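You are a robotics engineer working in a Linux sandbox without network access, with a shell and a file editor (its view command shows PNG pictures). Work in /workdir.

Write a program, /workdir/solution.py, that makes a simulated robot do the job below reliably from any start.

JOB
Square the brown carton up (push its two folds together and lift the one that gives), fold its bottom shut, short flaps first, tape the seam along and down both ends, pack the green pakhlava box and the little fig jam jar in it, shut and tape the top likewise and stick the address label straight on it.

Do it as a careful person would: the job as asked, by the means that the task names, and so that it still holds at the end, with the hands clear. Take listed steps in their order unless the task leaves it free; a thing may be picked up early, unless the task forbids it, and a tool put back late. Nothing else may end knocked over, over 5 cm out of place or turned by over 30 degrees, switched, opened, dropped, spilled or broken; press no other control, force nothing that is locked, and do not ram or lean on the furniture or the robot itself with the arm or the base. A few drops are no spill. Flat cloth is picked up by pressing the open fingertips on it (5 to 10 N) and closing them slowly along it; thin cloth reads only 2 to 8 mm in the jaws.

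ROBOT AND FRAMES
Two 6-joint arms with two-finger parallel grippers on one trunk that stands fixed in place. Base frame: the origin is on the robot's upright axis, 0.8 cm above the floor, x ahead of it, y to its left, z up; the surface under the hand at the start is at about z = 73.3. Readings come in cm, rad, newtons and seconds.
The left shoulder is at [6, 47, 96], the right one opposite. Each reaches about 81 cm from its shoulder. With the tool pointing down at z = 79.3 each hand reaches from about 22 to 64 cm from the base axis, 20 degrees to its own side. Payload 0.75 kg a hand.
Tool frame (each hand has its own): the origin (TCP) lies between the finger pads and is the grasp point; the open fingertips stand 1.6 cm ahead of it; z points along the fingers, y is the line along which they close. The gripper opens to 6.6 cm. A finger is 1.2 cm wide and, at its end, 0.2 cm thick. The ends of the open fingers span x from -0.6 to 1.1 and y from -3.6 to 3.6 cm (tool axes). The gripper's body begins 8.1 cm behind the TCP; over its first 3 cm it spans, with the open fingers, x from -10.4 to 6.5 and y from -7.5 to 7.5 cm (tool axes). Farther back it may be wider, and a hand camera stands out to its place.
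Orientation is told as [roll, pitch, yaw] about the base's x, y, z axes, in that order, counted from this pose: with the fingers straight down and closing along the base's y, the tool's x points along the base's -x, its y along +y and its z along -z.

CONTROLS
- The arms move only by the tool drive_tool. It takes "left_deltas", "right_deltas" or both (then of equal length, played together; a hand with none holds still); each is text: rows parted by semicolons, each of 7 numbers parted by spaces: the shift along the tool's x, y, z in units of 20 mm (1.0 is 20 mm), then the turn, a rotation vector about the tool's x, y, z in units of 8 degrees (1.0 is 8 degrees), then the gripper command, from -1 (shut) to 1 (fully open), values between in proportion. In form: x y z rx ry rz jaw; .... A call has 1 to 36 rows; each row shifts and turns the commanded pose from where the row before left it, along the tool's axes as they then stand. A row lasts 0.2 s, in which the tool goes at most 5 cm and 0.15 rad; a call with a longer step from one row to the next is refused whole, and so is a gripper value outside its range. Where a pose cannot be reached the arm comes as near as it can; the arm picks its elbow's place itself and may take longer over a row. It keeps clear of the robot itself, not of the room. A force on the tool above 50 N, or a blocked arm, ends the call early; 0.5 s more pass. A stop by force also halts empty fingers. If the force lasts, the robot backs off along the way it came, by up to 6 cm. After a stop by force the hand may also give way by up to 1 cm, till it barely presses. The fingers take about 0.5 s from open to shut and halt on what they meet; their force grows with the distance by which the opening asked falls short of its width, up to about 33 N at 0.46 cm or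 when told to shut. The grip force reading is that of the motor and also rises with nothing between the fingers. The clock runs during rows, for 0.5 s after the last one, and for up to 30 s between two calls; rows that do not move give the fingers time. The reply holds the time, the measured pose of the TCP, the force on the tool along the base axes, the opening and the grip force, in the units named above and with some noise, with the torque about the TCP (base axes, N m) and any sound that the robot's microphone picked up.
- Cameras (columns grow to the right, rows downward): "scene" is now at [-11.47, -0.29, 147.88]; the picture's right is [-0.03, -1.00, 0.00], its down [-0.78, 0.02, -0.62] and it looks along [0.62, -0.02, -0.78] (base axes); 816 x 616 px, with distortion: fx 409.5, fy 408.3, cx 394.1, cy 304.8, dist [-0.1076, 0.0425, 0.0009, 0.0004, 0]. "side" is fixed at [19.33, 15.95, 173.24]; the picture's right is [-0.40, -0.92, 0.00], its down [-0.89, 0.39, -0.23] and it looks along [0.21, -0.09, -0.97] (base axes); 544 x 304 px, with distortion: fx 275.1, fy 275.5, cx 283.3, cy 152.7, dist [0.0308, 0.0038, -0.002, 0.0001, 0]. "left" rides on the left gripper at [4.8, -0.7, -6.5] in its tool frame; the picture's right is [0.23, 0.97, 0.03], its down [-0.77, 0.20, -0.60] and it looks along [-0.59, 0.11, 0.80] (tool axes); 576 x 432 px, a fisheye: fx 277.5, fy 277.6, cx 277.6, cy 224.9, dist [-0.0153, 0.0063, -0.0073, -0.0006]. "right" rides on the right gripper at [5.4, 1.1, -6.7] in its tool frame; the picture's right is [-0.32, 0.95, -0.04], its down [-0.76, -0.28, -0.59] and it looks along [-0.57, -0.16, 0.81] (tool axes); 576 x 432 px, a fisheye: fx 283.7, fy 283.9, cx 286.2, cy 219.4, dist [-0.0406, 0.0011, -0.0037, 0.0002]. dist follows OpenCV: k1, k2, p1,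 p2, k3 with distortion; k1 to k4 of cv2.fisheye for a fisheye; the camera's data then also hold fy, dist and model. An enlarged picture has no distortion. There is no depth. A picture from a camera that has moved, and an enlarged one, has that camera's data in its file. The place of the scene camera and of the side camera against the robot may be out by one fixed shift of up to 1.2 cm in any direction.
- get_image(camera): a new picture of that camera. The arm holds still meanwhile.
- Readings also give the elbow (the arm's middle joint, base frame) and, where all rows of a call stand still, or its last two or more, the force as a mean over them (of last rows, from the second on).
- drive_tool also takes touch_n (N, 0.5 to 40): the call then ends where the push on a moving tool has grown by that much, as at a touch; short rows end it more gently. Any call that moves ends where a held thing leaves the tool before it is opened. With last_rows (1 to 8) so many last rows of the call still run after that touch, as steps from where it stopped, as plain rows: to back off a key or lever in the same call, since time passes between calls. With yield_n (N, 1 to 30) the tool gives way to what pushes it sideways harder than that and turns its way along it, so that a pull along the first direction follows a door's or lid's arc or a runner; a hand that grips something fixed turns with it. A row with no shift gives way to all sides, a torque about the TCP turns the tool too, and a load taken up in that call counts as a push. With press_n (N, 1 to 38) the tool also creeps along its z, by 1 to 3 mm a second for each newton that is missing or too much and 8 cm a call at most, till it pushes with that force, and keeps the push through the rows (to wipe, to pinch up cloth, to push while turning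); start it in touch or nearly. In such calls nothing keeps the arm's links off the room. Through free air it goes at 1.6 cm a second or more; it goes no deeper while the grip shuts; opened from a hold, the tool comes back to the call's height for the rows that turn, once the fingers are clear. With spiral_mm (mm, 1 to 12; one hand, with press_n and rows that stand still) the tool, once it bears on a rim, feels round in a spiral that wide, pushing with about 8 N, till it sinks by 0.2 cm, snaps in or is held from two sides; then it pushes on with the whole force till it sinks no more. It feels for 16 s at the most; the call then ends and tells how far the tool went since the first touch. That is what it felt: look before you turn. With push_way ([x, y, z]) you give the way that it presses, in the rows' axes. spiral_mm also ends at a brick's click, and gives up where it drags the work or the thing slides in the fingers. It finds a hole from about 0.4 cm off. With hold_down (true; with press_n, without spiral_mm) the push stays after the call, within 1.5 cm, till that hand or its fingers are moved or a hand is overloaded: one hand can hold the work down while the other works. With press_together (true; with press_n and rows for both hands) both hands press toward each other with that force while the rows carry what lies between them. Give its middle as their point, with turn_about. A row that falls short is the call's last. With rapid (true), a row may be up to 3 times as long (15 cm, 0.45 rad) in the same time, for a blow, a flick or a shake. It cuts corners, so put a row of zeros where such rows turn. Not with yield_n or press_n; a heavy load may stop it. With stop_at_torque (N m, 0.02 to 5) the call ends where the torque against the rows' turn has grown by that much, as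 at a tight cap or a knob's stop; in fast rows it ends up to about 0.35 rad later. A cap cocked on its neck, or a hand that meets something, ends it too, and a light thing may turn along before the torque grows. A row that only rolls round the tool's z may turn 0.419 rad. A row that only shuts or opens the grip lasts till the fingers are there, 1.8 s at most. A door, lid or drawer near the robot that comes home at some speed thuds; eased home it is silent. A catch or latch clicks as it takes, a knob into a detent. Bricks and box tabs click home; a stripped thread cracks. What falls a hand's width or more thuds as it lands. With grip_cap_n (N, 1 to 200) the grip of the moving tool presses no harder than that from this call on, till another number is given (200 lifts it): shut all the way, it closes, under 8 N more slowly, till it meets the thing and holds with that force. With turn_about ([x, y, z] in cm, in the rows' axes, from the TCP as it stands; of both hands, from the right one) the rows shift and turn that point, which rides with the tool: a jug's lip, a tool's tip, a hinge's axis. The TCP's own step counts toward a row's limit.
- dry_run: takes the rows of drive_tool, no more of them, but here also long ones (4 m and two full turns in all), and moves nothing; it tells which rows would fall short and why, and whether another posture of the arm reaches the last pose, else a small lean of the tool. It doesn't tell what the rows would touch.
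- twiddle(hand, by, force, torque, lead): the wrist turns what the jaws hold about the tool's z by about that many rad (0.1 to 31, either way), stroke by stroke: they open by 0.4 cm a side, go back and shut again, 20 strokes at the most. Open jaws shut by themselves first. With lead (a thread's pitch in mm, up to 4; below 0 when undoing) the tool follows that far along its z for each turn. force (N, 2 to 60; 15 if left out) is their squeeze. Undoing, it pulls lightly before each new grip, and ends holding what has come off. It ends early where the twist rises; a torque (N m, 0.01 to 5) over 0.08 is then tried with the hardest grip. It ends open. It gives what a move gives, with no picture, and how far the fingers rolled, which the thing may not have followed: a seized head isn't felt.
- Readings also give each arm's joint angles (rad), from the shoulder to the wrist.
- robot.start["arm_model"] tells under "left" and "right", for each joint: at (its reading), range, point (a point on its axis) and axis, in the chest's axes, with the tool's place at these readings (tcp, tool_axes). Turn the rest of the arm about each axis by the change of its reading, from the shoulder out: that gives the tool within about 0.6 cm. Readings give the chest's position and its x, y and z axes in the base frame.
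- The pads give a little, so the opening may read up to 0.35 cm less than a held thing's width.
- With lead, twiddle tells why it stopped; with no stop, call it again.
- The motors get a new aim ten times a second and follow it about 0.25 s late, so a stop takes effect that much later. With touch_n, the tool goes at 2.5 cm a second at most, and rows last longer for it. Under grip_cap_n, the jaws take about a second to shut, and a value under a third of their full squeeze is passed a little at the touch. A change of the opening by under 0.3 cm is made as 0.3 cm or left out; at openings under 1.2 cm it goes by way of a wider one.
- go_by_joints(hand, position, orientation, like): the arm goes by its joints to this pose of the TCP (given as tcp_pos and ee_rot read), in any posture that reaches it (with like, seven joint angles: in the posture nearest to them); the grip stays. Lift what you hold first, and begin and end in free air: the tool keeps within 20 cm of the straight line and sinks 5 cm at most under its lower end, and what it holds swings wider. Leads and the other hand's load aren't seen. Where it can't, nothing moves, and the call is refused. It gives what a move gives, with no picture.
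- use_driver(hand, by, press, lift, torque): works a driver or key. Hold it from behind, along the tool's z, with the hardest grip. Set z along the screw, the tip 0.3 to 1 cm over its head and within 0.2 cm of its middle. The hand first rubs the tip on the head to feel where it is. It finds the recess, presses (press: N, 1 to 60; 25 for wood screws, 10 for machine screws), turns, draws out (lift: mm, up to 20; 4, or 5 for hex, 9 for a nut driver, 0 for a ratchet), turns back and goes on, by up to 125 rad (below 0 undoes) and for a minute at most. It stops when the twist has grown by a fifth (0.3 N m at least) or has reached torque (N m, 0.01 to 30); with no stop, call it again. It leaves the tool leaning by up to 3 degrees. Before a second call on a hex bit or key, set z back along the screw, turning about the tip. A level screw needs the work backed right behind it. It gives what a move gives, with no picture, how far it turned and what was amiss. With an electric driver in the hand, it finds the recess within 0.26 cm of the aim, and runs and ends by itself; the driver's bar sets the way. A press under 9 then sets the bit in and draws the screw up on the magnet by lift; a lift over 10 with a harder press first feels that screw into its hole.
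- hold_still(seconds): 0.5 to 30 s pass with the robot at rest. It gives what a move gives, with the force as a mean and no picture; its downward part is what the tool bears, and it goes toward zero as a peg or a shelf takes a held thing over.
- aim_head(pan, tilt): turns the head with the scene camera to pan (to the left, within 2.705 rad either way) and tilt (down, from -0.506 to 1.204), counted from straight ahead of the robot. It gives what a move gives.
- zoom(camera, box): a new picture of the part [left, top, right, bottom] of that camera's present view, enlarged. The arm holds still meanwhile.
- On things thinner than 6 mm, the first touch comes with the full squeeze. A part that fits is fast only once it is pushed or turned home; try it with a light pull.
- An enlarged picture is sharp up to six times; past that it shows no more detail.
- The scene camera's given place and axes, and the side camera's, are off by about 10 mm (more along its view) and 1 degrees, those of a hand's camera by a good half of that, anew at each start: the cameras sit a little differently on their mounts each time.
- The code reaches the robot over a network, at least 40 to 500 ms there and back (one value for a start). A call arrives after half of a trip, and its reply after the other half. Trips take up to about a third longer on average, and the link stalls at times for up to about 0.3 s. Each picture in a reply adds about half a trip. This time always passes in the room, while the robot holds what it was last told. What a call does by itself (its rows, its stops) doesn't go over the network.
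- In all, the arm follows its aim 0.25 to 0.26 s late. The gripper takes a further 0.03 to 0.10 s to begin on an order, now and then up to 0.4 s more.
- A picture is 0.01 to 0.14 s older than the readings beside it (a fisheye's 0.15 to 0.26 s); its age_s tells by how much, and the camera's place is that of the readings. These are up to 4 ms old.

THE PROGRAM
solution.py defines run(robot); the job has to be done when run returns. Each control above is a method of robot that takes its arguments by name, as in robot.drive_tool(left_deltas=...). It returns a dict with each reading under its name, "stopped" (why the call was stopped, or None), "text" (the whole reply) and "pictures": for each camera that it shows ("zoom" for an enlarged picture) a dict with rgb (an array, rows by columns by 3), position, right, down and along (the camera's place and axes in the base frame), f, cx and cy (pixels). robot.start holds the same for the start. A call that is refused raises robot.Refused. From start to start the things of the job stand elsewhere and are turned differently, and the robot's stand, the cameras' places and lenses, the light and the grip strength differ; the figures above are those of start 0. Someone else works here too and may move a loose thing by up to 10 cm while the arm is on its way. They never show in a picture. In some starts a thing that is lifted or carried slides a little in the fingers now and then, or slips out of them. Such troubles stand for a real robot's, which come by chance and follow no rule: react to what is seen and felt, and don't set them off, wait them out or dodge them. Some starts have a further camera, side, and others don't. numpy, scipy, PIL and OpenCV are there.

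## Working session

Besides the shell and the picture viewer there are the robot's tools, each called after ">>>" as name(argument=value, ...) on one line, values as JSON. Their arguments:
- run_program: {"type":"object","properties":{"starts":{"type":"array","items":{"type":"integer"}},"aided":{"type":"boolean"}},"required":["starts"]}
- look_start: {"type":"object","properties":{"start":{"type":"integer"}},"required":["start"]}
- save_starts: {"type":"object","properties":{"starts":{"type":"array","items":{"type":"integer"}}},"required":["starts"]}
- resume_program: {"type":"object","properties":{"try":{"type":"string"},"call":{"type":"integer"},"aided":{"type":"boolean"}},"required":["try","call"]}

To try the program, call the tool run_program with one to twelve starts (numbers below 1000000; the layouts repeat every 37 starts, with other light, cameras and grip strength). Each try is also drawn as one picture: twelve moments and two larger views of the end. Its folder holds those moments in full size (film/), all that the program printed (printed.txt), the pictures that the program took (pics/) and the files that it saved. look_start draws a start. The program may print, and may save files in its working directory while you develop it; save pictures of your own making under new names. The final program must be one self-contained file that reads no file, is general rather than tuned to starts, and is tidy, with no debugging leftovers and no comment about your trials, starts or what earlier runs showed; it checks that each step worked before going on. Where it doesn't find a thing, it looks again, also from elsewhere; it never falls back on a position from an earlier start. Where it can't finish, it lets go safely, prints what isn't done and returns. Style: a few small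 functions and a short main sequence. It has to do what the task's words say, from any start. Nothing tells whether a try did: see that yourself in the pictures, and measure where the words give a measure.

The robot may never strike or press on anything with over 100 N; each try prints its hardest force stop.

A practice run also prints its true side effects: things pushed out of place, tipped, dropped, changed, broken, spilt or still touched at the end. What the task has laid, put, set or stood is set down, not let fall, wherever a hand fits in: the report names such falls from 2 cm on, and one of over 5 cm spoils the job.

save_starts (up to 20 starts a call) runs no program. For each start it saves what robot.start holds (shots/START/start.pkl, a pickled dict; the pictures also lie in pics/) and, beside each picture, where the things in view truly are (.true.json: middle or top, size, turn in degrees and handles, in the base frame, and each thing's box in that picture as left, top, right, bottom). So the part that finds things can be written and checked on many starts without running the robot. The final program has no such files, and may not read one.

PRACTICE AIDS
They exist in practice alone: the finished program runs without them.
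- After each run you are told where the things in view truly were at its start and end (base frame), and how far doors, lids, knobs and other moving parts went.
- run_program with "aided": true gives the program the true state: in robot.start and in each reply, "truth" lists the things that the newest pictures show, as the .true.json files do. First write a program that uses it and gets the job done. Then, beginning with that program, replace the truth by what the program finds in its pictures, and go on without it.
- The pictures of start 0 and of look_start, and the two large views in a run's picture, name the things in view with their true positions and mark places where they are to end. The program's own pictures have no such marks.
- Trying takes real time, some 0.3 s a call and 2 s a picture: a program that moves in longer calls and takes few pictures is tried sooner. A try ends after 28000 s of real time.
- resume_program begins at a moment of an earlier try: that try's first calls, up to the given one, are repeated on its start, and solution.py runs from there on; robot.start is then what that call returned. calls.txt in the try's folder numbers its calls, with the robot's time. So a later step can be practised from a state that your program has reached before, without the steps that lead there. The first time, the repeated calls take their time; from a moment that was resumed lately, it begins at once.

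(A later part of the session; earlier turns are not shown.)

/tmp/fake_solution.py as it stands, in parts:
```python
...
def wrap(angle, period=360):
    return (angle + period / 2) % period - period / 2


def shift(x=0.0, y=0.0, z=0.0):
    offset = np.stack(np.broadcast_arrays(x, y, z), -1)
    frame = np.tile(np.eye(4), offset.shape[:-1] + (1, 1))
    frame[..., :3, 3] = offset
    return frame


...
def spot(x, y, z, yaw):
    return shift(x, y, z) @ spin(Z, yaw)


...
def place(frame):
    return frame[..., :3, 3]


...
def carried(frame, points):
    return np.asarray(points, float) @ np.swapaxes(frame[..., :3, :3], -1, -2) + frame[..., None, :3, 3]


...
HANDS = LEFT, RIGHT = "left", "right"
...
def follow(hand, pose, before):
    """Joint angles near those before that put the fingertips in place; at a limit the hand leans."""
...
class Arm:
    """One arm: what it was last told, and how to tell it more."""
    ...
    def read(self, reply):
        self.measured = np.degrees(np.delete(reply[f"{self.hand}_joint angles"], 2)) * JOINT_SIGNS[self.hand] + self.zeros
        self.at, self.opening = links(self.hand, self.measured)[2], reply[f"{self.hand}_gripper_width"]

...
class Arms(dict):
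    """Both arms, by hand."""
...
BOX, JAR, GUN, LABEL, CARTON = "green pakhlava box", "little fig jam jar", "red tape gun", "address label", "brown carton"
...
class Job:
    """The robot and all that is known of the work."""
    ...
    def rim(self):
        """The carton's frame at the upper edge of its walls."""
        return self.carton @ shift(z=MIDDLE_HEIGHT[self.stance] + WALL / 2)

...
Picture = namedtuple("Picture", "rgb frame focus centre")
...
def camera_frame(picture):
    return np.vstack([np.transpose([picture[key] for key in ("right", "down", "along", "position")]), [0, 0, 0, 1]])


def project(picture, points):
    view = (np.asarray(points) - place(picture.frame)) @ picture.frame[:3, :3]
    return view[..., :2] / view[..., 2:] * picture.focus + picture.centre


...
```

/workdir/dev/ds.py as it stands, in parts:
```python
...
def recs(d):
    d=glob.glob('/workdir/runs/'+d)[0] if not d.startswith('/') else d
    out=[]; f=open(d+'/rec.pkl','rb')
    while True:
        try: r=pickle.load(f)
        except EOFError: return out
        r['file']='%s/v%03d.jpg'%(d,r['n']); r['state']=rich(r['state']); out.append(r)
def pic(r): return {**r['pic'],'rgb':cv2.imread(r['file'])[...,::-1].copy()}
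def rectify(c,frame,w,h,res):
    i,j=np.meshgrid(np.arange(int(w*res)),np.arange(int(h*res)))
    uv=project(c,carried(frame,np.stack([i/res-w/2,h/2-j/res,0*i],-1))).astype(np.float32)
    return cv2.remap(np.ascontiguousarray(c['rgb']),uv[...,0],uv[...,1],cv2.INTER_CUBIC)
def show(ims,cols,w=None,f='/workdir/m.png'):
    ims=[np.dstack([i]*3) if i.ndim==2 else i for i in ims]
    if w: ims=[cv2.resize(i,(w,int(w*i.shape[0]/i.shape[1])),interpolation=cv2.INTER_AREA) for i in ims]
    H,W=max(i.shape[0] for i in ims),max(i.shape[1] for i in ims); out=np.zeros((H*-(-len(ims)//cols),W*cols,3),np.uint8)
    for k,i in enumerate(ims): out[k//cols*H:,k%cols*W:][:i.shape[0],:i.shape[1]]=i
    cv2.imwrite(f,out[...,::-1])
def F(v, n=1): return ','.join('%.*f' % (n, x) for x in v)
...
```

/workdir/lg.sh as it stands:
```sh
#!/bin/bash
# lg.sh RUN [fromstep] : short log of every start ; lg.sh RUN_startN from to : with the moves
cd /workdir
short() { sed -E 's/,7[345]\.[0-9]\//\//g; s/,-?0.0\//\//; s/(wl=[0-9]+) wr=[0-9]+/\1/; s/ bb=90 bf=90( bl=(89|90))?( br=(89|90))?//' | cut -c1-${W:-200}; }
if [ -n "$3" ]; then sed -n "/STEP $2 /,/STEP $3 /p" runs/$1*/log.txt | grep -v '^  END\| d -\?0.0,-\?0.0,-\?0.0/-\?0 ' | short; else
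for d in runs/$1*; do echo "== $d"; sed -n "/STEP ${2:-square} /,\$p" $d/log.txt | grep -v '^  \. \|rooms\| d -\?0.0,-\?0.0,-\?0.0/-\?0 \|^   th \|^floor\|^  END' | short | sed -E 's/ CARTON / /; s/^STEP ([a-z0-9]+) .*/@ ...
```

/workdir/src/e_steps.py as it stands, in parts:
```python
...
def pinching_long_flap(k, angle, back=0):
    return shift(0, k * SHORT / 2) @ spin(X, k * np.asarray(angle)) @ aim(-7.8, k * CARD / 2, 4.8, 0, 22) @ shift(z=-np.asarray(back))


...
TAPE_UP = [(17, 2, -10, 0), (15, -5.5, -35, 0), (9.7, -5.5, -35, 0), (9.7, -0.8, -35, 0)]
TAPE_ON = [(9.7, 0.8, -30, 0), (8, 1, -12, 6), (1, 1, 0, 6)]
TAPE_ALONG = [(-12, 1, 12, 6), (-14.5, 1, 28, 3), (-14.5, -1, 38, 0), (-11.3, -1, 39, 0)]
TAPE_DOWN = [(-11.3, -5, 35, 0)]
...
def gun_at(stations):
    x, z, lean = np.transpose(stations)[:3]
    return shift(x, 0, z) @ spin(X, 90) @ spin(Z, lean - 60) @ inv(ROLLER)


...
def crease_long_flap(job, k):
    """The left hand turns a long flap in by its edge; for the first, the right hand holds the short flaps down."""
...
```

```bash
cd /workdir && sed -n '/STEP bfar/,/STEP bnear/p' runs/072_start19/log.txt | cut -c1-130 | head -12; cat > /tmp/a.py <<'E'
exec(open('/workdir/dev/ds.py').read())
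def armof(r,h):
    a=Arm.__new__(Arm); vars(a).update(r['state']['arms'][h]); return a
def jobof(r):
    j=Job.__new__(Job); vars(j).update(r['state']['job']); return j
R={r['n']:r for r in recs('072_start19')}
r=R[93]; a=armof(r,LEFT); j=jobof(r); print(a.zeros, a.joints, a.measured)
q=a.measured
for P in list(j.rim@pinching_long_flap(1,0*np.zeros(4),[6,4,2,0]))+list(j.rim@pinching_long_flap(1,np.arange(0,76,3.5))):
    q=follow(LEFT,P,q); print(F(q,0),end=' | ')
print()
R={r['n']:r for r in recs('072_start4')}
r=R[134]; a=armof(r,RIGHT); j=jobof(r); print(a.zeros, a.joints)
grip=armof(R[148],RIGHT).load.grip
q=a.measured; S=np.array(TAPE_UP+TAPE_ON+TAPE_ALONG+TAPE_DOWN)
for s0,s1 in zip(S,S[1:]):
    for s in np.linspace(s0,s1,9)[1:]: q=follow(RIGHT,(j.rim@gun_at([s])@grip)[0],q)
    print(s1,F(q,0))
E
python3 /tmp/a.py; python3 -c "
import pickle;s=pickle.load(open('/workdir/shots/0/start.pkl','rb'))
for j in s['arm_model']['right']['joints'] if 'joints' in s['arm_model']['right'] else []: print(j['range'])"
```

```text
STEP bfar 88 t=163
  89 CARTON 43.6,-13.9,73.2/-60 d 0.0,-0.0,0.0/-0 bl=66 br=68 wl=87 wr=87
  . 90 travel:358 l e=0.1,0.1,-0.1 r0 F=0,-1,3 w5.1 r e=0.0,0.2,-0.0 r0 F=13,6,3 w6.6
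  91 CARTON 43.6,-13.9,73.2/-60 d 0.0,-0.0,0.0/-0 bl=66 br=68 wl=87 wr=87
  . 92 crease_long_flap:795 r e=0.0,0.3,0.5 r0 F=1,1,6 w6.5
  . 93 crease_long_flap:796 l e=-0.0,0.1,0.2 r0 F=-5,7,1 w5.1
  . 94 grip:374 l e=-0.2,-0.2,0.3 r0 F=-3,4,3 w0.2
  . 95 crease_long_flap:798 l e=0.6,0.3,0.8 r4 F=1,3,1 w0.5
  . 96 crease_long_flap:803 r e=0.0,-0.2,-0.3 r0 F=1,0,-6 w6.6
  . 97 crease_long_flap:806 l e=0.0,0.0,0.0 r0 F=-3,6,6 w0.5 left hand out of reach, approached as far as the arm can: row 3 (row 
RETRY the move was cut short: out of reach
  . 98 grip:374 l e=-0.2,-0.1,-0.2 r3 F=2,-1,-2 w2.4Traceback (most recent call last):
  File "/tmp/a.py", line 7, in <module>
    r=R[93]; a=armof(r,LEFT); j=jobof(r); print(a.zeros, a.joints, a.measured)
      ~^^^^
KeyError: 93
```

```bash
cd /workdir && sed -i 's/r=R\[93\]/r=R[91]/' /tmp/a.py && python3 /tmp/a.py; cat >> dev/ds.py <<'E'
def armof(r,h):
    a=Arm.__new__(Arm); vars(a).update(r['state']['arms'][h]); return a
def jobof(r):
    j=Job.__new__(Job); vars(j).update(r['state']['job']); j.arms={h:armof(r,h) for h in HANDS}; return j
E
python3 -c "
import pickle;s=pickle.load(open('/workdir/shots/0/start.pkl','rb'))
print(str(s['arm_model']['right'])[:900])"
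```

```text
[ 0.69 -0.08 -0.06 -2.17  2.32  4.18] [ -45.66   17.11  105.99 -127.59   16.85  134.28] [ -45.49   17.11  105.93 -126.85   16.64  133.67]
-46,17,106,-127,17,134 | -46,21,102,-128,16,134 | -47,24,98,-127,15,133 | -47,28,93,-126,14,132 | -47,28,93,-126,14,131 | -48,28,93,-130,13,138 | -49,28,94,-137,12,148 | -50,27,94,-146,11,160 | -51,27,94,-149,10,166 | -51,27,94,-146,9,166 | -51,27,93,-143,8,166 | -52,27,93,-141,6,166 | -52,27,93,-138,5,166 | -53,27,92,-135,3,166 | -54,27,92,-132,1,166 | -54,27,91,-123,-1,160 | -60,30,96,-48,-22,85 | -60,30,97,-37,-26,77 | -60,31,98,-36,-29,80 | -61,32,98,-37,-31,83 | -62,33,98,-37,-33,86 | -62,33,98,-38,-36,89 | -63,34,98,-38,-38,92 | -63,35,98,-37,-40,95 | -64,36,98,-37,-42,97 | -64,37,98,-37,-45,100 | 
[-0.24  0.15  0.17 -0.57  0.9   0.14] [ 27.28  -4.83 110.87 -43.95   5.1   23.8 ]
[ 15.   -5.5 -35.    0. ] 13,3,116,-78,-16,76
[  9.7  -5.5 -35.    0. ] 22,1,118,-67,-8,69
[  9.7  -0.8 -35.    0. ] 22,-3,114,-117,-9,120
[  9.7   0.8 -30.    0. ] 26,-5,111,-163,-9,163
[  8.   1. -12.   6.] 34,-6,114,-166,-1,153
[1. 1. 0. 6.] 62,6,102,-80,44,64
[-12.   1.  12.   6.] 80,28,74,-77,66,53
[-14.5   1.   28.    3. ] 85,45,55,-82,76,38
[-14.5  -1.   38.    0. ] 87,53,49,-86,79,34
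[-11.3  -1.   39.    0. ] 85,48,62,-88,77,39
[-11.3  -5.   35.    0. ] 84,48,66,-88,75,47
{'at': [0.92555, 0.37018, 0.0, 1.1596, 0.0007, 1.62909, 0.91839], 'range': [[-3.05433, 3.05433], [-1.81514, 1.22173], [0.0, 0.0], [0.03491, 3.10669], [-3.05433, 3.05433], [-1.8326, 2.19911], [-3.05433, 3.05433]], 'point': [[6.0, -47.0, -4.8], [6.0, -47.0, 0.0], [6.0, -47.0, 0.0], [15.87, -33.89, 25.81], [27.89, -17.93, 26.63], [33.89, -9.94, 27.04], [33.78, -10.09, 16.57]], 'axis': [[0.0, 0.0, 1.0], [-0.7989, 0.6014, 0.0], [0.0, 0.0, 0.0], [-0.7989, 0.6014, 0.0], [0.6009, 0.7983, 0.0409], [-0.799, 0.6014, 0.0006], [-0.011, -0.0135, -0.9998]], 'slides': [False, False, False, False, False, False, False], 'tcp': [33.68, -10.21, 7.07], 'tool_axes': [[-0.9999, -0.0063, 0.0103], [-0.0064, 0.9999, -0.0135], [-0.0102, -0.0135, -0.9999]]}
```

```bash
cd /workdir && cat > /tmp/a.py <<'E'
exec(open('/workdir/dev/ds.py').read())
for s in ('072_start1','072_start11','072_start13','069_start0','069_start9'):
    print(s); last={}
    for r in recs(s):
        if r['step'] in('box','jar','back','tshort','tfar','tnear','tlong','ttape','label','end'):
            c=r['truth'].get(CARTON)
            for n in (BOX,JAR):
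                t=r['truth'].get(n)
                if t and c:
                    C=spot(*c['centre'][:2],r['state']['job']['table'],wrap(c['yaw']+70,180)-70)@shift(0,-7.7)
                    p=carried(inv(C),[t['centre']])[0]; v=(*np.round(p,0),t['tilt']//5)
                    if abs(p[0])<11 and last.get(n)!=v: print('  ',r['n'],r['step'],n[:5],F(p),t['tilt'],t['size']); last[n]=v
E
python3 /tmp/a.py; ./lg.sh 072_start13 jar back
```

```text
072_start1
   223 box green -1.8,-0.0,23.0 16 [12.8, 5.9, 3.5]
   228 box green -3.2,-0.2,2.5 3 [12.8, 5.9, 3.5]
   255 jar littl 4.6,-0.3,24.0 16 [5.6, 5.6, 5.2]
   260 jar littl 7.1,-0.3,3.4 0 [5.6, 5.6, 5.2]
072_start11
   195 box green -2.5,-0.2,23.4 16 [12.1, 5.5, 3.2]
   200 box green -4.0,-0.0,2.4 0 [12.1, 5.5, 3.2]
   209 jar littl 4.7,0.0,24.3 16 [5.4, 5.4, 5.0]
   214 jar littl 7.0,-0.1,3.3 0 [5.4, 5.4, 5.0]
072_start13
   189 box littl -3.6,20.9,2.6 0 [5.5, 5.5, 5.1]
   197 box green -2.1,-0.1,23.6 16 [11.8, 5.4, 3.5]
   202 box green -3.6,0.1,2.5 3 [11.8, 5.4, 3.5]
   209 jar littl -4.7,20.0,11.6 98 [5.5, 5.5, 5.1]
   211 jar littl 3.4,0.2,23.7 97 [5.5, 5.5, 5.1]
   216 jar littl 5.5,0.3,3.4 98 [5.5, 5.5, 5.1]
   222 tshort littl 5.5,0.3,3.4 98 [5.5, 5.5, 5.1]
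   235 tshort littl 5.4,0.3,3.4 98 [5.5, 5.5, 5.1]
   296 ttape green -3.5,0.0,2.5 3 [11.8, 5.4, 3.5]
   296 ttape littl 5.6,0.2,3.4 98 [5.5, 5.5, 5.1]
   316 ttape green -3.6,0.1,2.5 3 [11.8, 5.4, 3.5]
069_start0
   197 box green -1.4,-0.2,23.8 16 [12.7, 5.8, 3.6]
   201 jar green -2.7,-0.3,2.5 3 [12.7, 5.8, 3.6]
   209 jar littl 5.3,-0.3,23.8 12 [5.1, 5.1, 4.7]
   214 back littl 7.2,-0.1,3.1 0 [5.1, 5.1, 4.7]
069_start9
   194 box green -2.5,-0.0,22.9 15 [11.3, 5.2, 3.4]
   198 jar green -4.2,0.2,2.4 0 [11.3, 5.2, 3.4]
   206 jar littl 5.4,-0.1,23.6 15 [5.4, 5.4, 5.0]
   211 back littl 7.7,-0.0,3.3 0 [5.4, 5.4, 5.0]
STEP jar 202 t=410
  203 little fig jam jar 51.9,12.8/-119 0
  rooms to_item 32 3.6,1.1,1.5,1.7,2.0,1.7
  . 204 travel:358 l e=-0.3,-0.1,-0.0 r0 F=-7,4,1 w6.6
  205 little fig jam jar 51.9,12.8/-119 0
  . 206 take_item:935 l e=0.1,-0.2,0.4 r1 F=7,-7,-2 w6.6
  . 207 grip:374 l e=0.2,-0.1,0.4 r1 F=6,-5,-0 w5.3
  . 208 rise:683 l e=-0.0,-0.0,-0.2 r0 F=0,-1,-7 w5.3
  . 210 travel:358 l e=-0.0,-0.1,0.0 r0 F=-6,10,-4 w5.3
  . 212 pack:952 l e=-0.0,-0.2,0.4 r0 F=-1,4,6 w5.3
  . 213 grip:374 l e=-0.1,-0.1,0.1 r0 F=2,-3,3 w6.6
  . 214 pack:955 l e=0.0,-0.2,-0.2 r1 F=1,-1,-4 w6.6
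  . 215 travel:358 l e=-0.0,-0.2,0.0 r0 F=6,-3,2 w6.6
STEP back 216 t=437
```

```bash
cd /workdir && cat > /tmp/a.py <<'E'
exec(open('/workdir/dev/ds.py').read())
ims=[]
for s,ns in (('072_start13',(205,211)),('072_start11',(203,209)),('072_start14',(0,))):
    for r in recs(s):
        if r['n'] in ns or (ns==(0,) and r['kind']==JAR and r['step']=='jar' and len(ims)<6):
            p=pic(r); t=r['truth'].get(JAR)
            if not t: continue
            u=project(p,t['centre']); h=int(p.focus/norm(t['centre']-place(p.frame))*8)
            ims.append(cv2.resize(cv2.getRectSubPix(p.rgb,(2*h,2*h),u.tolist()),(300,300)))
show(ims,3)
E
python3 - <<'E'
s=open('/workdir/dev/ds.py').read()
s=s.replace("def pic(r): return {**r['pic'],'rgb':cv2.imread(r['file'])[...,::-1].copy()}","def pic(r): return Picture(cv2.imread(r['file'])[...,::-1].copy(),camera_frame(r['pic'])@r['state']['job']['mount'],r['pic']['f'],(r['pic']['cx'],r['pic']['cy']))")
s=s.replace("np.ascontiguousarray(c['rgb'])","np.ascontiguousarray(c.rgb)")
open('/workdir/dev/ds.py','w').write(s)
E
python3 /tmp/a.py; ./lg.sh 072_start14 jar back | head -20
```

```text
STEP jar 190 t=392
  191 little fig jam jar 36.2,17.4/-115 0
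  rooms to_item 29 4.4,1.6,2.6,1.0,1.2,3.0
  . 192 travel:358 l e=-0.2,-0.1,0.2 r0 F=0,0,3 w6.6
  193 little fig jam jar 36.2,17.4/-115 0
  . 194 take_item:935 l e=-0.2,-0.3,-0.0 r0 F=-4,5,2 w6.6
  . 195 grip:374 l e=-0.1,-0.3,-0.1 r0 F=-3,2,4 w4.9
RETRY the fingers missed the little fig jam jar
  . 196 grip:374 l e=-0.0,-0.3,-0.1 r0 F=2,-1,-0 w6.5
  . 197 grip:374 r e=0.3,-0.2,-0.2 r0 F=6,2,1 w2.0
  . 198 rise:683 l e=0.0,-0.3,-0.3 r0 F=0,-0,-6 w6.5
  . 199 rise:683 r e=-0.1,-0.2,0.3 r0 F=1,1,-4 w2.0
  200 little fig jam jar 35.8,16.4/-115 0
  rooms to_item 28 3.7,1.1,2.0,1.1,1.4,2.2
  . 201 travel:358 l e=0.0,-0.2,0.2 r0 F=-6,3,1 w6.5
  202 little fig jam jar 35.8,16.4/-115 0
  . 203 take_item:935 l e=-0.2,-0.3,-0.0 r1 F=-1,1,-4 w6.5
  . 204 grip:374 l e=0.0,-0.4,0.2 r0 F=-2,-1,-0 w4.8
RETRY the fingers missed the little fig jam jar
  . 205 grip:374 l e=0.0,-0.2,0.1 r0 F=-3,3,-2 w6.5
```

View /workdir/m.png

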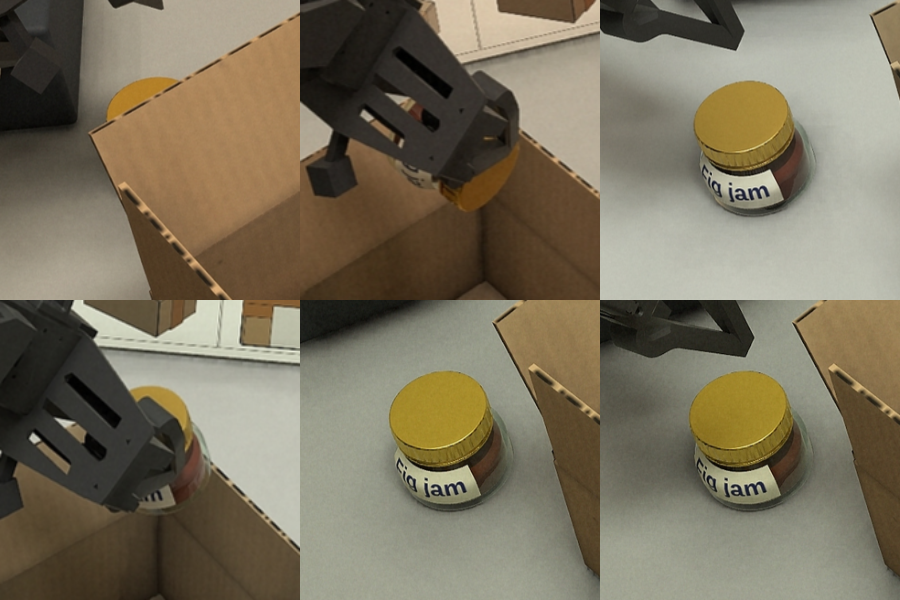

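```bash
cd /workdir && cat > /tmp/a.py <<'E'
exec(open('/workdir/dev/ds.py').read())
def find(job,name): return job.carton
def log(*a): pass
for s,n,row,h,f in (('072_start1',169,6,LEFT,tumble),('072_start16',33,18,RIGHT,park),('072_start19',102,5,LEFT,lambda j:crease_long_flap(j,1)),('072_start13',316,11,RIGHT,lay_tape)):
    R=recs(s); r=[r for r in R if r['n']<=n][-1]; j=jobof(r); A=Arms.__new__(Arms); A.update(j.arms); j.arms=A
    if n==33:
        for hh in HANDS: A[hh].zeros=armof(R[-1],hh).zeros
    def play(tr,**k):
        print(s,r['n'],'meas',F(A[h].measured,0),'cmd',F(A[h].joints,0),'len',len(tr[h]),'adrift',A[h].adrift)
        print('   ',' | '.join(F(tr[h][i][0],0) for i in (0,max(row-4,0),row-2,row-1,-1) if i<len(tr[h]))); raise KeyError
    A.play=play
    try: f(j)
    except KeyError: pass
E
python3 /tmp/a.py; grep -c "settle:367" runs/072*/log.txt; grep -B1 "settle:367" runs/072_start{11,14,1}/log.txt | cut -c1-120 | head -30
```

```text
072_start1 169 meas -29,-20,119,11,36,-15 cmd -28,-20,120,10,36,-14 len 12 adrift False
    -32,-16,120,9,30,-10 | -38,-9,122,8,16,-1 | -45,-1,124,6,2,8 | -48,3,123,5,-5,12 | -62,33,113,9,-44,40
072_start16 33 meas 36,6,114,-155,-71,36 cmd 37,6,114,-155,-71,36 len 25 adrift False
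    36,4,114,-149,-67,34 | 22,-11,119,-63,-11,7 | 20,-14,120,-49,-2,3 | 19,-15,120,-42,3,1 | 10,-25,123,11,38,-16
072_start19 102 meas -57,14,99,-122,-6,162 cmd -56,14,98,-129,-5,166 len 7 adrift True
    -55,12,101,-133,-4,164 | -53,11,103,-137,-3,161 | -51,10,107,-142,0,156 | -49,12,107,-137,6,148 | -46,17,106,-128,17,134
072_start13 316 meas 67,0,100,-57,47,49 cmd 65,-2,96,-54,49,43 len 26 adrift False
    63,-2,94,-50,45,38 | 50,-5,82,-26,15,-1 | 47,-5,80,-20,8,-10 | 46,-6,78,-17,5,-15 | 29,1,118,18,-9,-38
runs/072_start1/log.txt:4
runs/072_start10/log.txt:4
runs/072_start11/log.txt:2
runs/072_start13/log.txt:2
runs/072_start14/log.txt:2
runs/072_start16/log.txt:4
runs/072_start19/log.txt:4
runs/072_start4/log.txt:6
runs/072_start11/log.txt-  . 2 travel:358 l e=-0.0,0.0,0.6 r1 F=7,-4,2 w6.6 r e=0.1,-0.1,0.3 r1 F=7,2,2 w6.6
runs/072_start11/log.txt:  . 3 settle:367 l e=-0.0,-0.0,-0.2 r1 F=-0,0,2 w6.6
runs/072_start11/log.txt-  . 4 settle:369 l e=-0.1,-0.0,-0.2 r0 F=4,-2,-0 w6.6
runs/072_start11/log.txt:  . 5 settle:367 r e=-0.1,-0.1,-0.2 r0 F=-0,-1,0 w6.6
--
runs/072_start14/log.txt-  . 2 travel:358 l e=-0.2,-0.1,0.6 r1 F=6,-4,4 w6.6 r e=0.0,0.0,0.3 r1 F=6,1,4 w6.6
runs/072_start14/log.txt:  . 3 settle:367 l e=-0.1,0.0,-0.2 r0 F=-0,-1,3 w6.6
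runs/072_start14/log.txt-  . 4 settle:369 l e=-0.1,0.1,-0.2 r0 F=4,-3,2 w6.6
runs/072_start14/log.txt:  . 5 settle:367 r e=-0.1,-0.1,-0.3 r0 F=-1,0,0 w6.6
--
runs/072_start1/log.txt-  . 2 travel:358 l e=-0.1,0.1,0.3 r1 F=6,-3,3 w6.6 r e=0.1,0.1,0.4 r1 F=6,1,2 w6.6
runs/072_start1/log.txt:  . 3 settle:367 l e=-0.1,0.1,-0.4 r1 F=-1,2,1 w6.6
runs/072_start1/log.txt-  . 4 settle:369 l e=-0.1,0.1,-0.4 r1 F=3,-2,-2 w6.6
runs/072_start1/log.txt:  . 5 settle:367 r e=-0.0,-0.1,-0.1 r0 F=-0,0,3 w6.6
--
runs/072_start1/log.txt-  . 176 travel:358 l e=0.6,0.1,1.5 r2 F=2,-3,-4 w2.0 r e=-0.0,-0.0,0.2 r0 F=6,2,2 w6.6
runs/072_start1/log.txt:  . 177 settle:367 l e=0.1,0.1,-0.1 r0 F=0,-1,3 w2.0
runs/072_start1/log.txt-  . 178 settle:369 l e=0.1,0.1,0.1 r0 F=-0,2,-4 w2.0
runs/072_start1/log.txt:  . 179 settle:367 r e=-0.1,0.0,-0.2 r0 F=0,-0,4 w6.6
```

```bash
cd /workdir && W=110 ./lg.sh 072_start11 ttape label | grep "roll\|RETRY\|CARTON" | head -24; W=110 ./lg.sh 072_start16 btape t2 | grep "roll\|RETRY\|CARTON" | head -18;  W=110 ./lg.sh 072_start1 ttape t2 | grep "roll\|RETRY\|CARTON" | head -10; grep -h "^P" runs/07[01]_start9/log.txt | cut -c1-120
```

```text
  gun: roller off 0.0,0.4,0.2 grip -2.6,-1.6,1.3
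  . 281 roll:867 r e=0.8,-1.5,-0.1 r3 F=4,-3,-12 w2.2 heard: rip
  . 282 roll:867 r e=0.2,-0.4,-0.5 r2 F=-4,-9,2 w2.4 heard: snap, rip, rip
  . 284 roll:867 r e=-1.2,0.5,0.2 r4 F=-0,19,-10 w2.2 heard: rip, rip, snap, rip
  . 285 roll:867 r e=-1.8,0.9,0.5 r4 F=-1,20,-9 w2.2
  . 286 roll:867 r e=-2.1,1.0,0.4 r4 F=-3,7,1 w2.2 heard: rip, snap, rip
RETRY the tape did not run out all the way
  292 CARTON 41.7,-12.7/-59 d -0.6,0.0/-0 tb=90 tf=90 tl=90 tr=90 wl=90
  gun: roller off -0.3,0.4,-0.5 grip -3.1,-1.6,1.3
  . 297 roll:867 r e=0.9,-1.4,0.0 r4 F=6,-2,-11 w2.2 heard: rip, snap, rip
  . 298 roll:867 r e=0.2,-0.1,-0.3 r2 F=-2,-8,2 w2.2 heard: rip, rip, rip
  . 300 roll:867 r e=-0.3,0.1,0.1 r2 F=1,20,-10 w2.2 heard: rip, rip, rip, rip
  . 301 roll:867 r e=-1.1,0.4,0.2 r3 F=-0,20,-10 w2.2 heard: rip
  . 302 roll:867 r e=-1.7,0.7,0.4 r3 F=-3,4,1 w2.2 heard: rip
  . 303 roll:867 r e=-1.0,0.3,0.0 r3 F=1,16,-10 w2.2 heard: snap, rip
RETRY the tape did not run out all the way
  309 CARTON 41.7,-12.8/-60 d 0.2,-0.1/-1 tb=90 tf=90 tl=90 tr=90 wl=90
  gun: roller off 0.2,0.0,-0.1 grip -3.2,-1.5,1.3
  . 314 roll:867 r e=1.0,-1.6,-0.0 r4 F=5,-3,-12 w2.2 heard: rip, snap, rip
  . 315 roll:867 r e=0.1,-0.0,-0.3 r2 F=-4,-7,1 w2.2 heard: rip, rip, rip
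  . 317 roll:867 r e=0.0,0.0,0.0 r0 F=0,-7,2 w2.2 heard: rip, rip, rip, rip stopped in row 36 (right hand): th
RETRY the move was cut short: stopped in row 36 (right hand): the force on the tool passed its limit at 50 N (
  gun: roller off -0.6,6.6,0.7 grip -2.5,-1.3,1.5
  . 174 roll:867 r e=0.9,-1.2,-0.0 r2 F=4,-2,-11 w2.2
  . 175 roll:867 r e=-0.1,-0.2,-1.0 r1 F=-2,-8,-7 w2.2 heard: rip, rip
  . 177 roll:867 r e=-1.4,0.5,-0.5 r2 F=-2,-3,-5 w2.2 heard: snap
  . 178 roll:867 r e=-1.7,0.6,0.0 r3 F=-1,-15,-5 w2.2
  . 179 roll:867 r e=-1.8,0.6,0.2 r3 F=-4,27,-4 w2.2 heard: rip
  . 180 roll:867 r e=-1.8,0.7,0.0 r3 F=-3,21,-3 w2.2 heard: rip, snap
RETRY the tape did not run out all the way
  186 CARTON 38.7,-9.3/-50 d -0.8,0.3/2 bb=89 bf=78 bl=89 br=89 wl=89
  gun: roller off -0.7,0.2,-0.1 grip -2.6,-1.2,1.6
  . 191 roll:867 r e=0.9,-1.3,-0.1 r3 F=5,-2,-10 w2.2
  . 192 roll:867 r e=-0.2,-0.0,-1.1 r2 F=-4,-10,-7 w2.2 heard: rip, rip
  . 194 roll:867 r e=-0.7,0.2,-0.1 r1 F=-1,10,0 w2.2 heard: snap, rip
  . 195 roll:867 r e=-1.4,0.4,0.1 r2 F=-1,-13,-2 w2.2
  . 196 roll:867 r e=-2.0,0.6,2.1 r5 F=-6,24,6 w2.2
  . 197 roll:867 r e=-2.5,1.0,2.9 r5 F=-6,16,10 w2.2
  . 198 roll:867 r e=-1.2,0.4,0.7 r3 F=-2,13,-2 w2.2 heard: snap
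RETRY the tape did not run out all the way
  gun: roller off 0.2,-0.0,0.2 grip -2.7,-2.0,0.8
  . 327 roll:867 r e=0.4,-1.1,-0.0 r4 F=4,-3,-12 w2.2 heard: rip, snap, rip
  . 328 roll:867 r e=0.9,-1.2,0.0 r2 F=-5,-16,5 w2.3 heard: rip, rip, rip
  . 330 roll:867 r e=-1.0,0.5,0.1 r3 F=-2,16,-9 w2.2 heard: rip, rip, rip, rip, rip
  . 331 roll:867 r e=-1.4,0.8,0.0 r3 F=-4,14,-10 w2.2
  . 332 roll:867 r e=-1.4,0.9,0.3 r3 F=-2,0,3 w2.2
  . 333 roll:867 r e=-1.0,0.6,-0.1 r3 F=-3,12,-10 w2.2 heard: snap, rip
RETRY the tape did not run out all the way
  339 CARTON 38.8,-19.2/-58 d -0.2,0.2/2 tb=90 tf=90 tl=90 tr=90 wl=89
  gun: roller off 0.0,0.2,-0.2 grip -2.9,-2.0,0.8
P 140 (16, -5, -25, 0) roller 16.1,-0.0,-5.2 lean -25 axis -0,-0
P 142 (13.2, -5, -25, 0) roller 13.1,-0.1,-5.2 lean -26 axis 1,-0
P 144 (12.8, -5, -25, 0) roller 12.7,-0.2,-5.3 lean -26 axis 1,-0
P 146 (12.4, -5, -25, 0) roller 12.5,-0.1,-5.3 lean -26 axis 1,0
P 148 (11.9, -5, -25, 0) roller 12.5,-0.2,-5.4 lean -25 axis -0,0
P 150 (11.4, -5, -25, 0) roller 12.5,-0.1,-5.5 lean -24 axis -3,0
P 151 (11.4, -4, -25, 0) 
P 152 (11.4, -3, -25, 0) 
P 154 (11.4, -2, -25, 0) roller 12.6,0.1,-2.1 lean -24 axis -1,0
P 155 (11.4, -1, -25, 0) 
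P 156 (11.4, 0, -25, 0) 
P 157 (9, 1, -10, 6)  heard: rip
P 158 (8, 1, 0, 6) 
P 159 (7, 1, 0, 6)  heard: rip
P 160 (6, 1, 0, 6) 
P 161 (5, 1, 0, 6)  heard: rip
P 163 (4, 1, 0, 6) roller 5.5,0.3,1.1 lean 3 axis 1,1
P 164 (3, 1, 0, 6)  heard: rip
P 165 (2, 1, 0, 6) 
P 168 (-10, 1, 5, 6) roller -7.5,0.3,1.1 lean 8 axis 2,-0 heard: rip, rip
P 170 (-14, -1, 38, 0) roller -12.8,1.1,-1.1 lean 38 axis 7,-1 heard: rip, rip, rip
P 172 (-12.8, -1, 38, 0) roller -12.8,0.5,-1.1 lean 38 axis 4,-1
P 174 (-12.1, -1, 38, 0) roller -12.6,-0.2,-1.3 lean 38 axis 2,0
P 176 (-11.4, -1, 38, 0) roller -12.9,-0.3,-2.5 lean 35 axis -1,-1 heard: rip
P 178 (-11.4, -2, 38, 0) roller -12.7,-0.1,-3.0 lean 35 axis -0,-1
P 180 (-11.4, -3, 38, 0) roller -12.7,-0.3,-4.4 lean 35 axis -1,-1 heard: rip
P 182 (-11.4, -4, 38, 0) roller -12.7,-0.1,-5.5 lean 35 axis -0,-1
P 184 (-11.4, -5, 38, 0) roller -12.7,-0.1,-6.4 lean 35 axis -0,-1
P 186 (-11.4, -5, 33, 0) roller -12.8,-0.2,-6.6 lean 30 axis -1,-1
P 188 (-11.4, -5, 28, 0) roller -12.8,-0.2,-6.5 lean 24 axis -1,-1
P 190 (-11.4, -5, 23, 0) roller -13.0,-0.0,-6.6 lean 19 axis -1,-1
P 192 (-11.4, -5, 18, 0) roller -12.8,-0.1,-6.4 lean 15 axis -1,-1
P 194 (-11.4, -5, 13, 0) roller -13.0,-0.1,-6.4 lean 9 axis -1,-1 heard: snap
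P 196 (-15, -4, 10, 0) roller -15.5,0.2,-5.1 lean 8 axis -3,0
P 198 (-22, -2, -10, 0) roller -22.8,0.7,-2.6 lean -12 axis -2,-1
P 200 (-26, 0, -24, 0) roller -26.7,0.4,-0.6 lean -26 axis -0,-0
```

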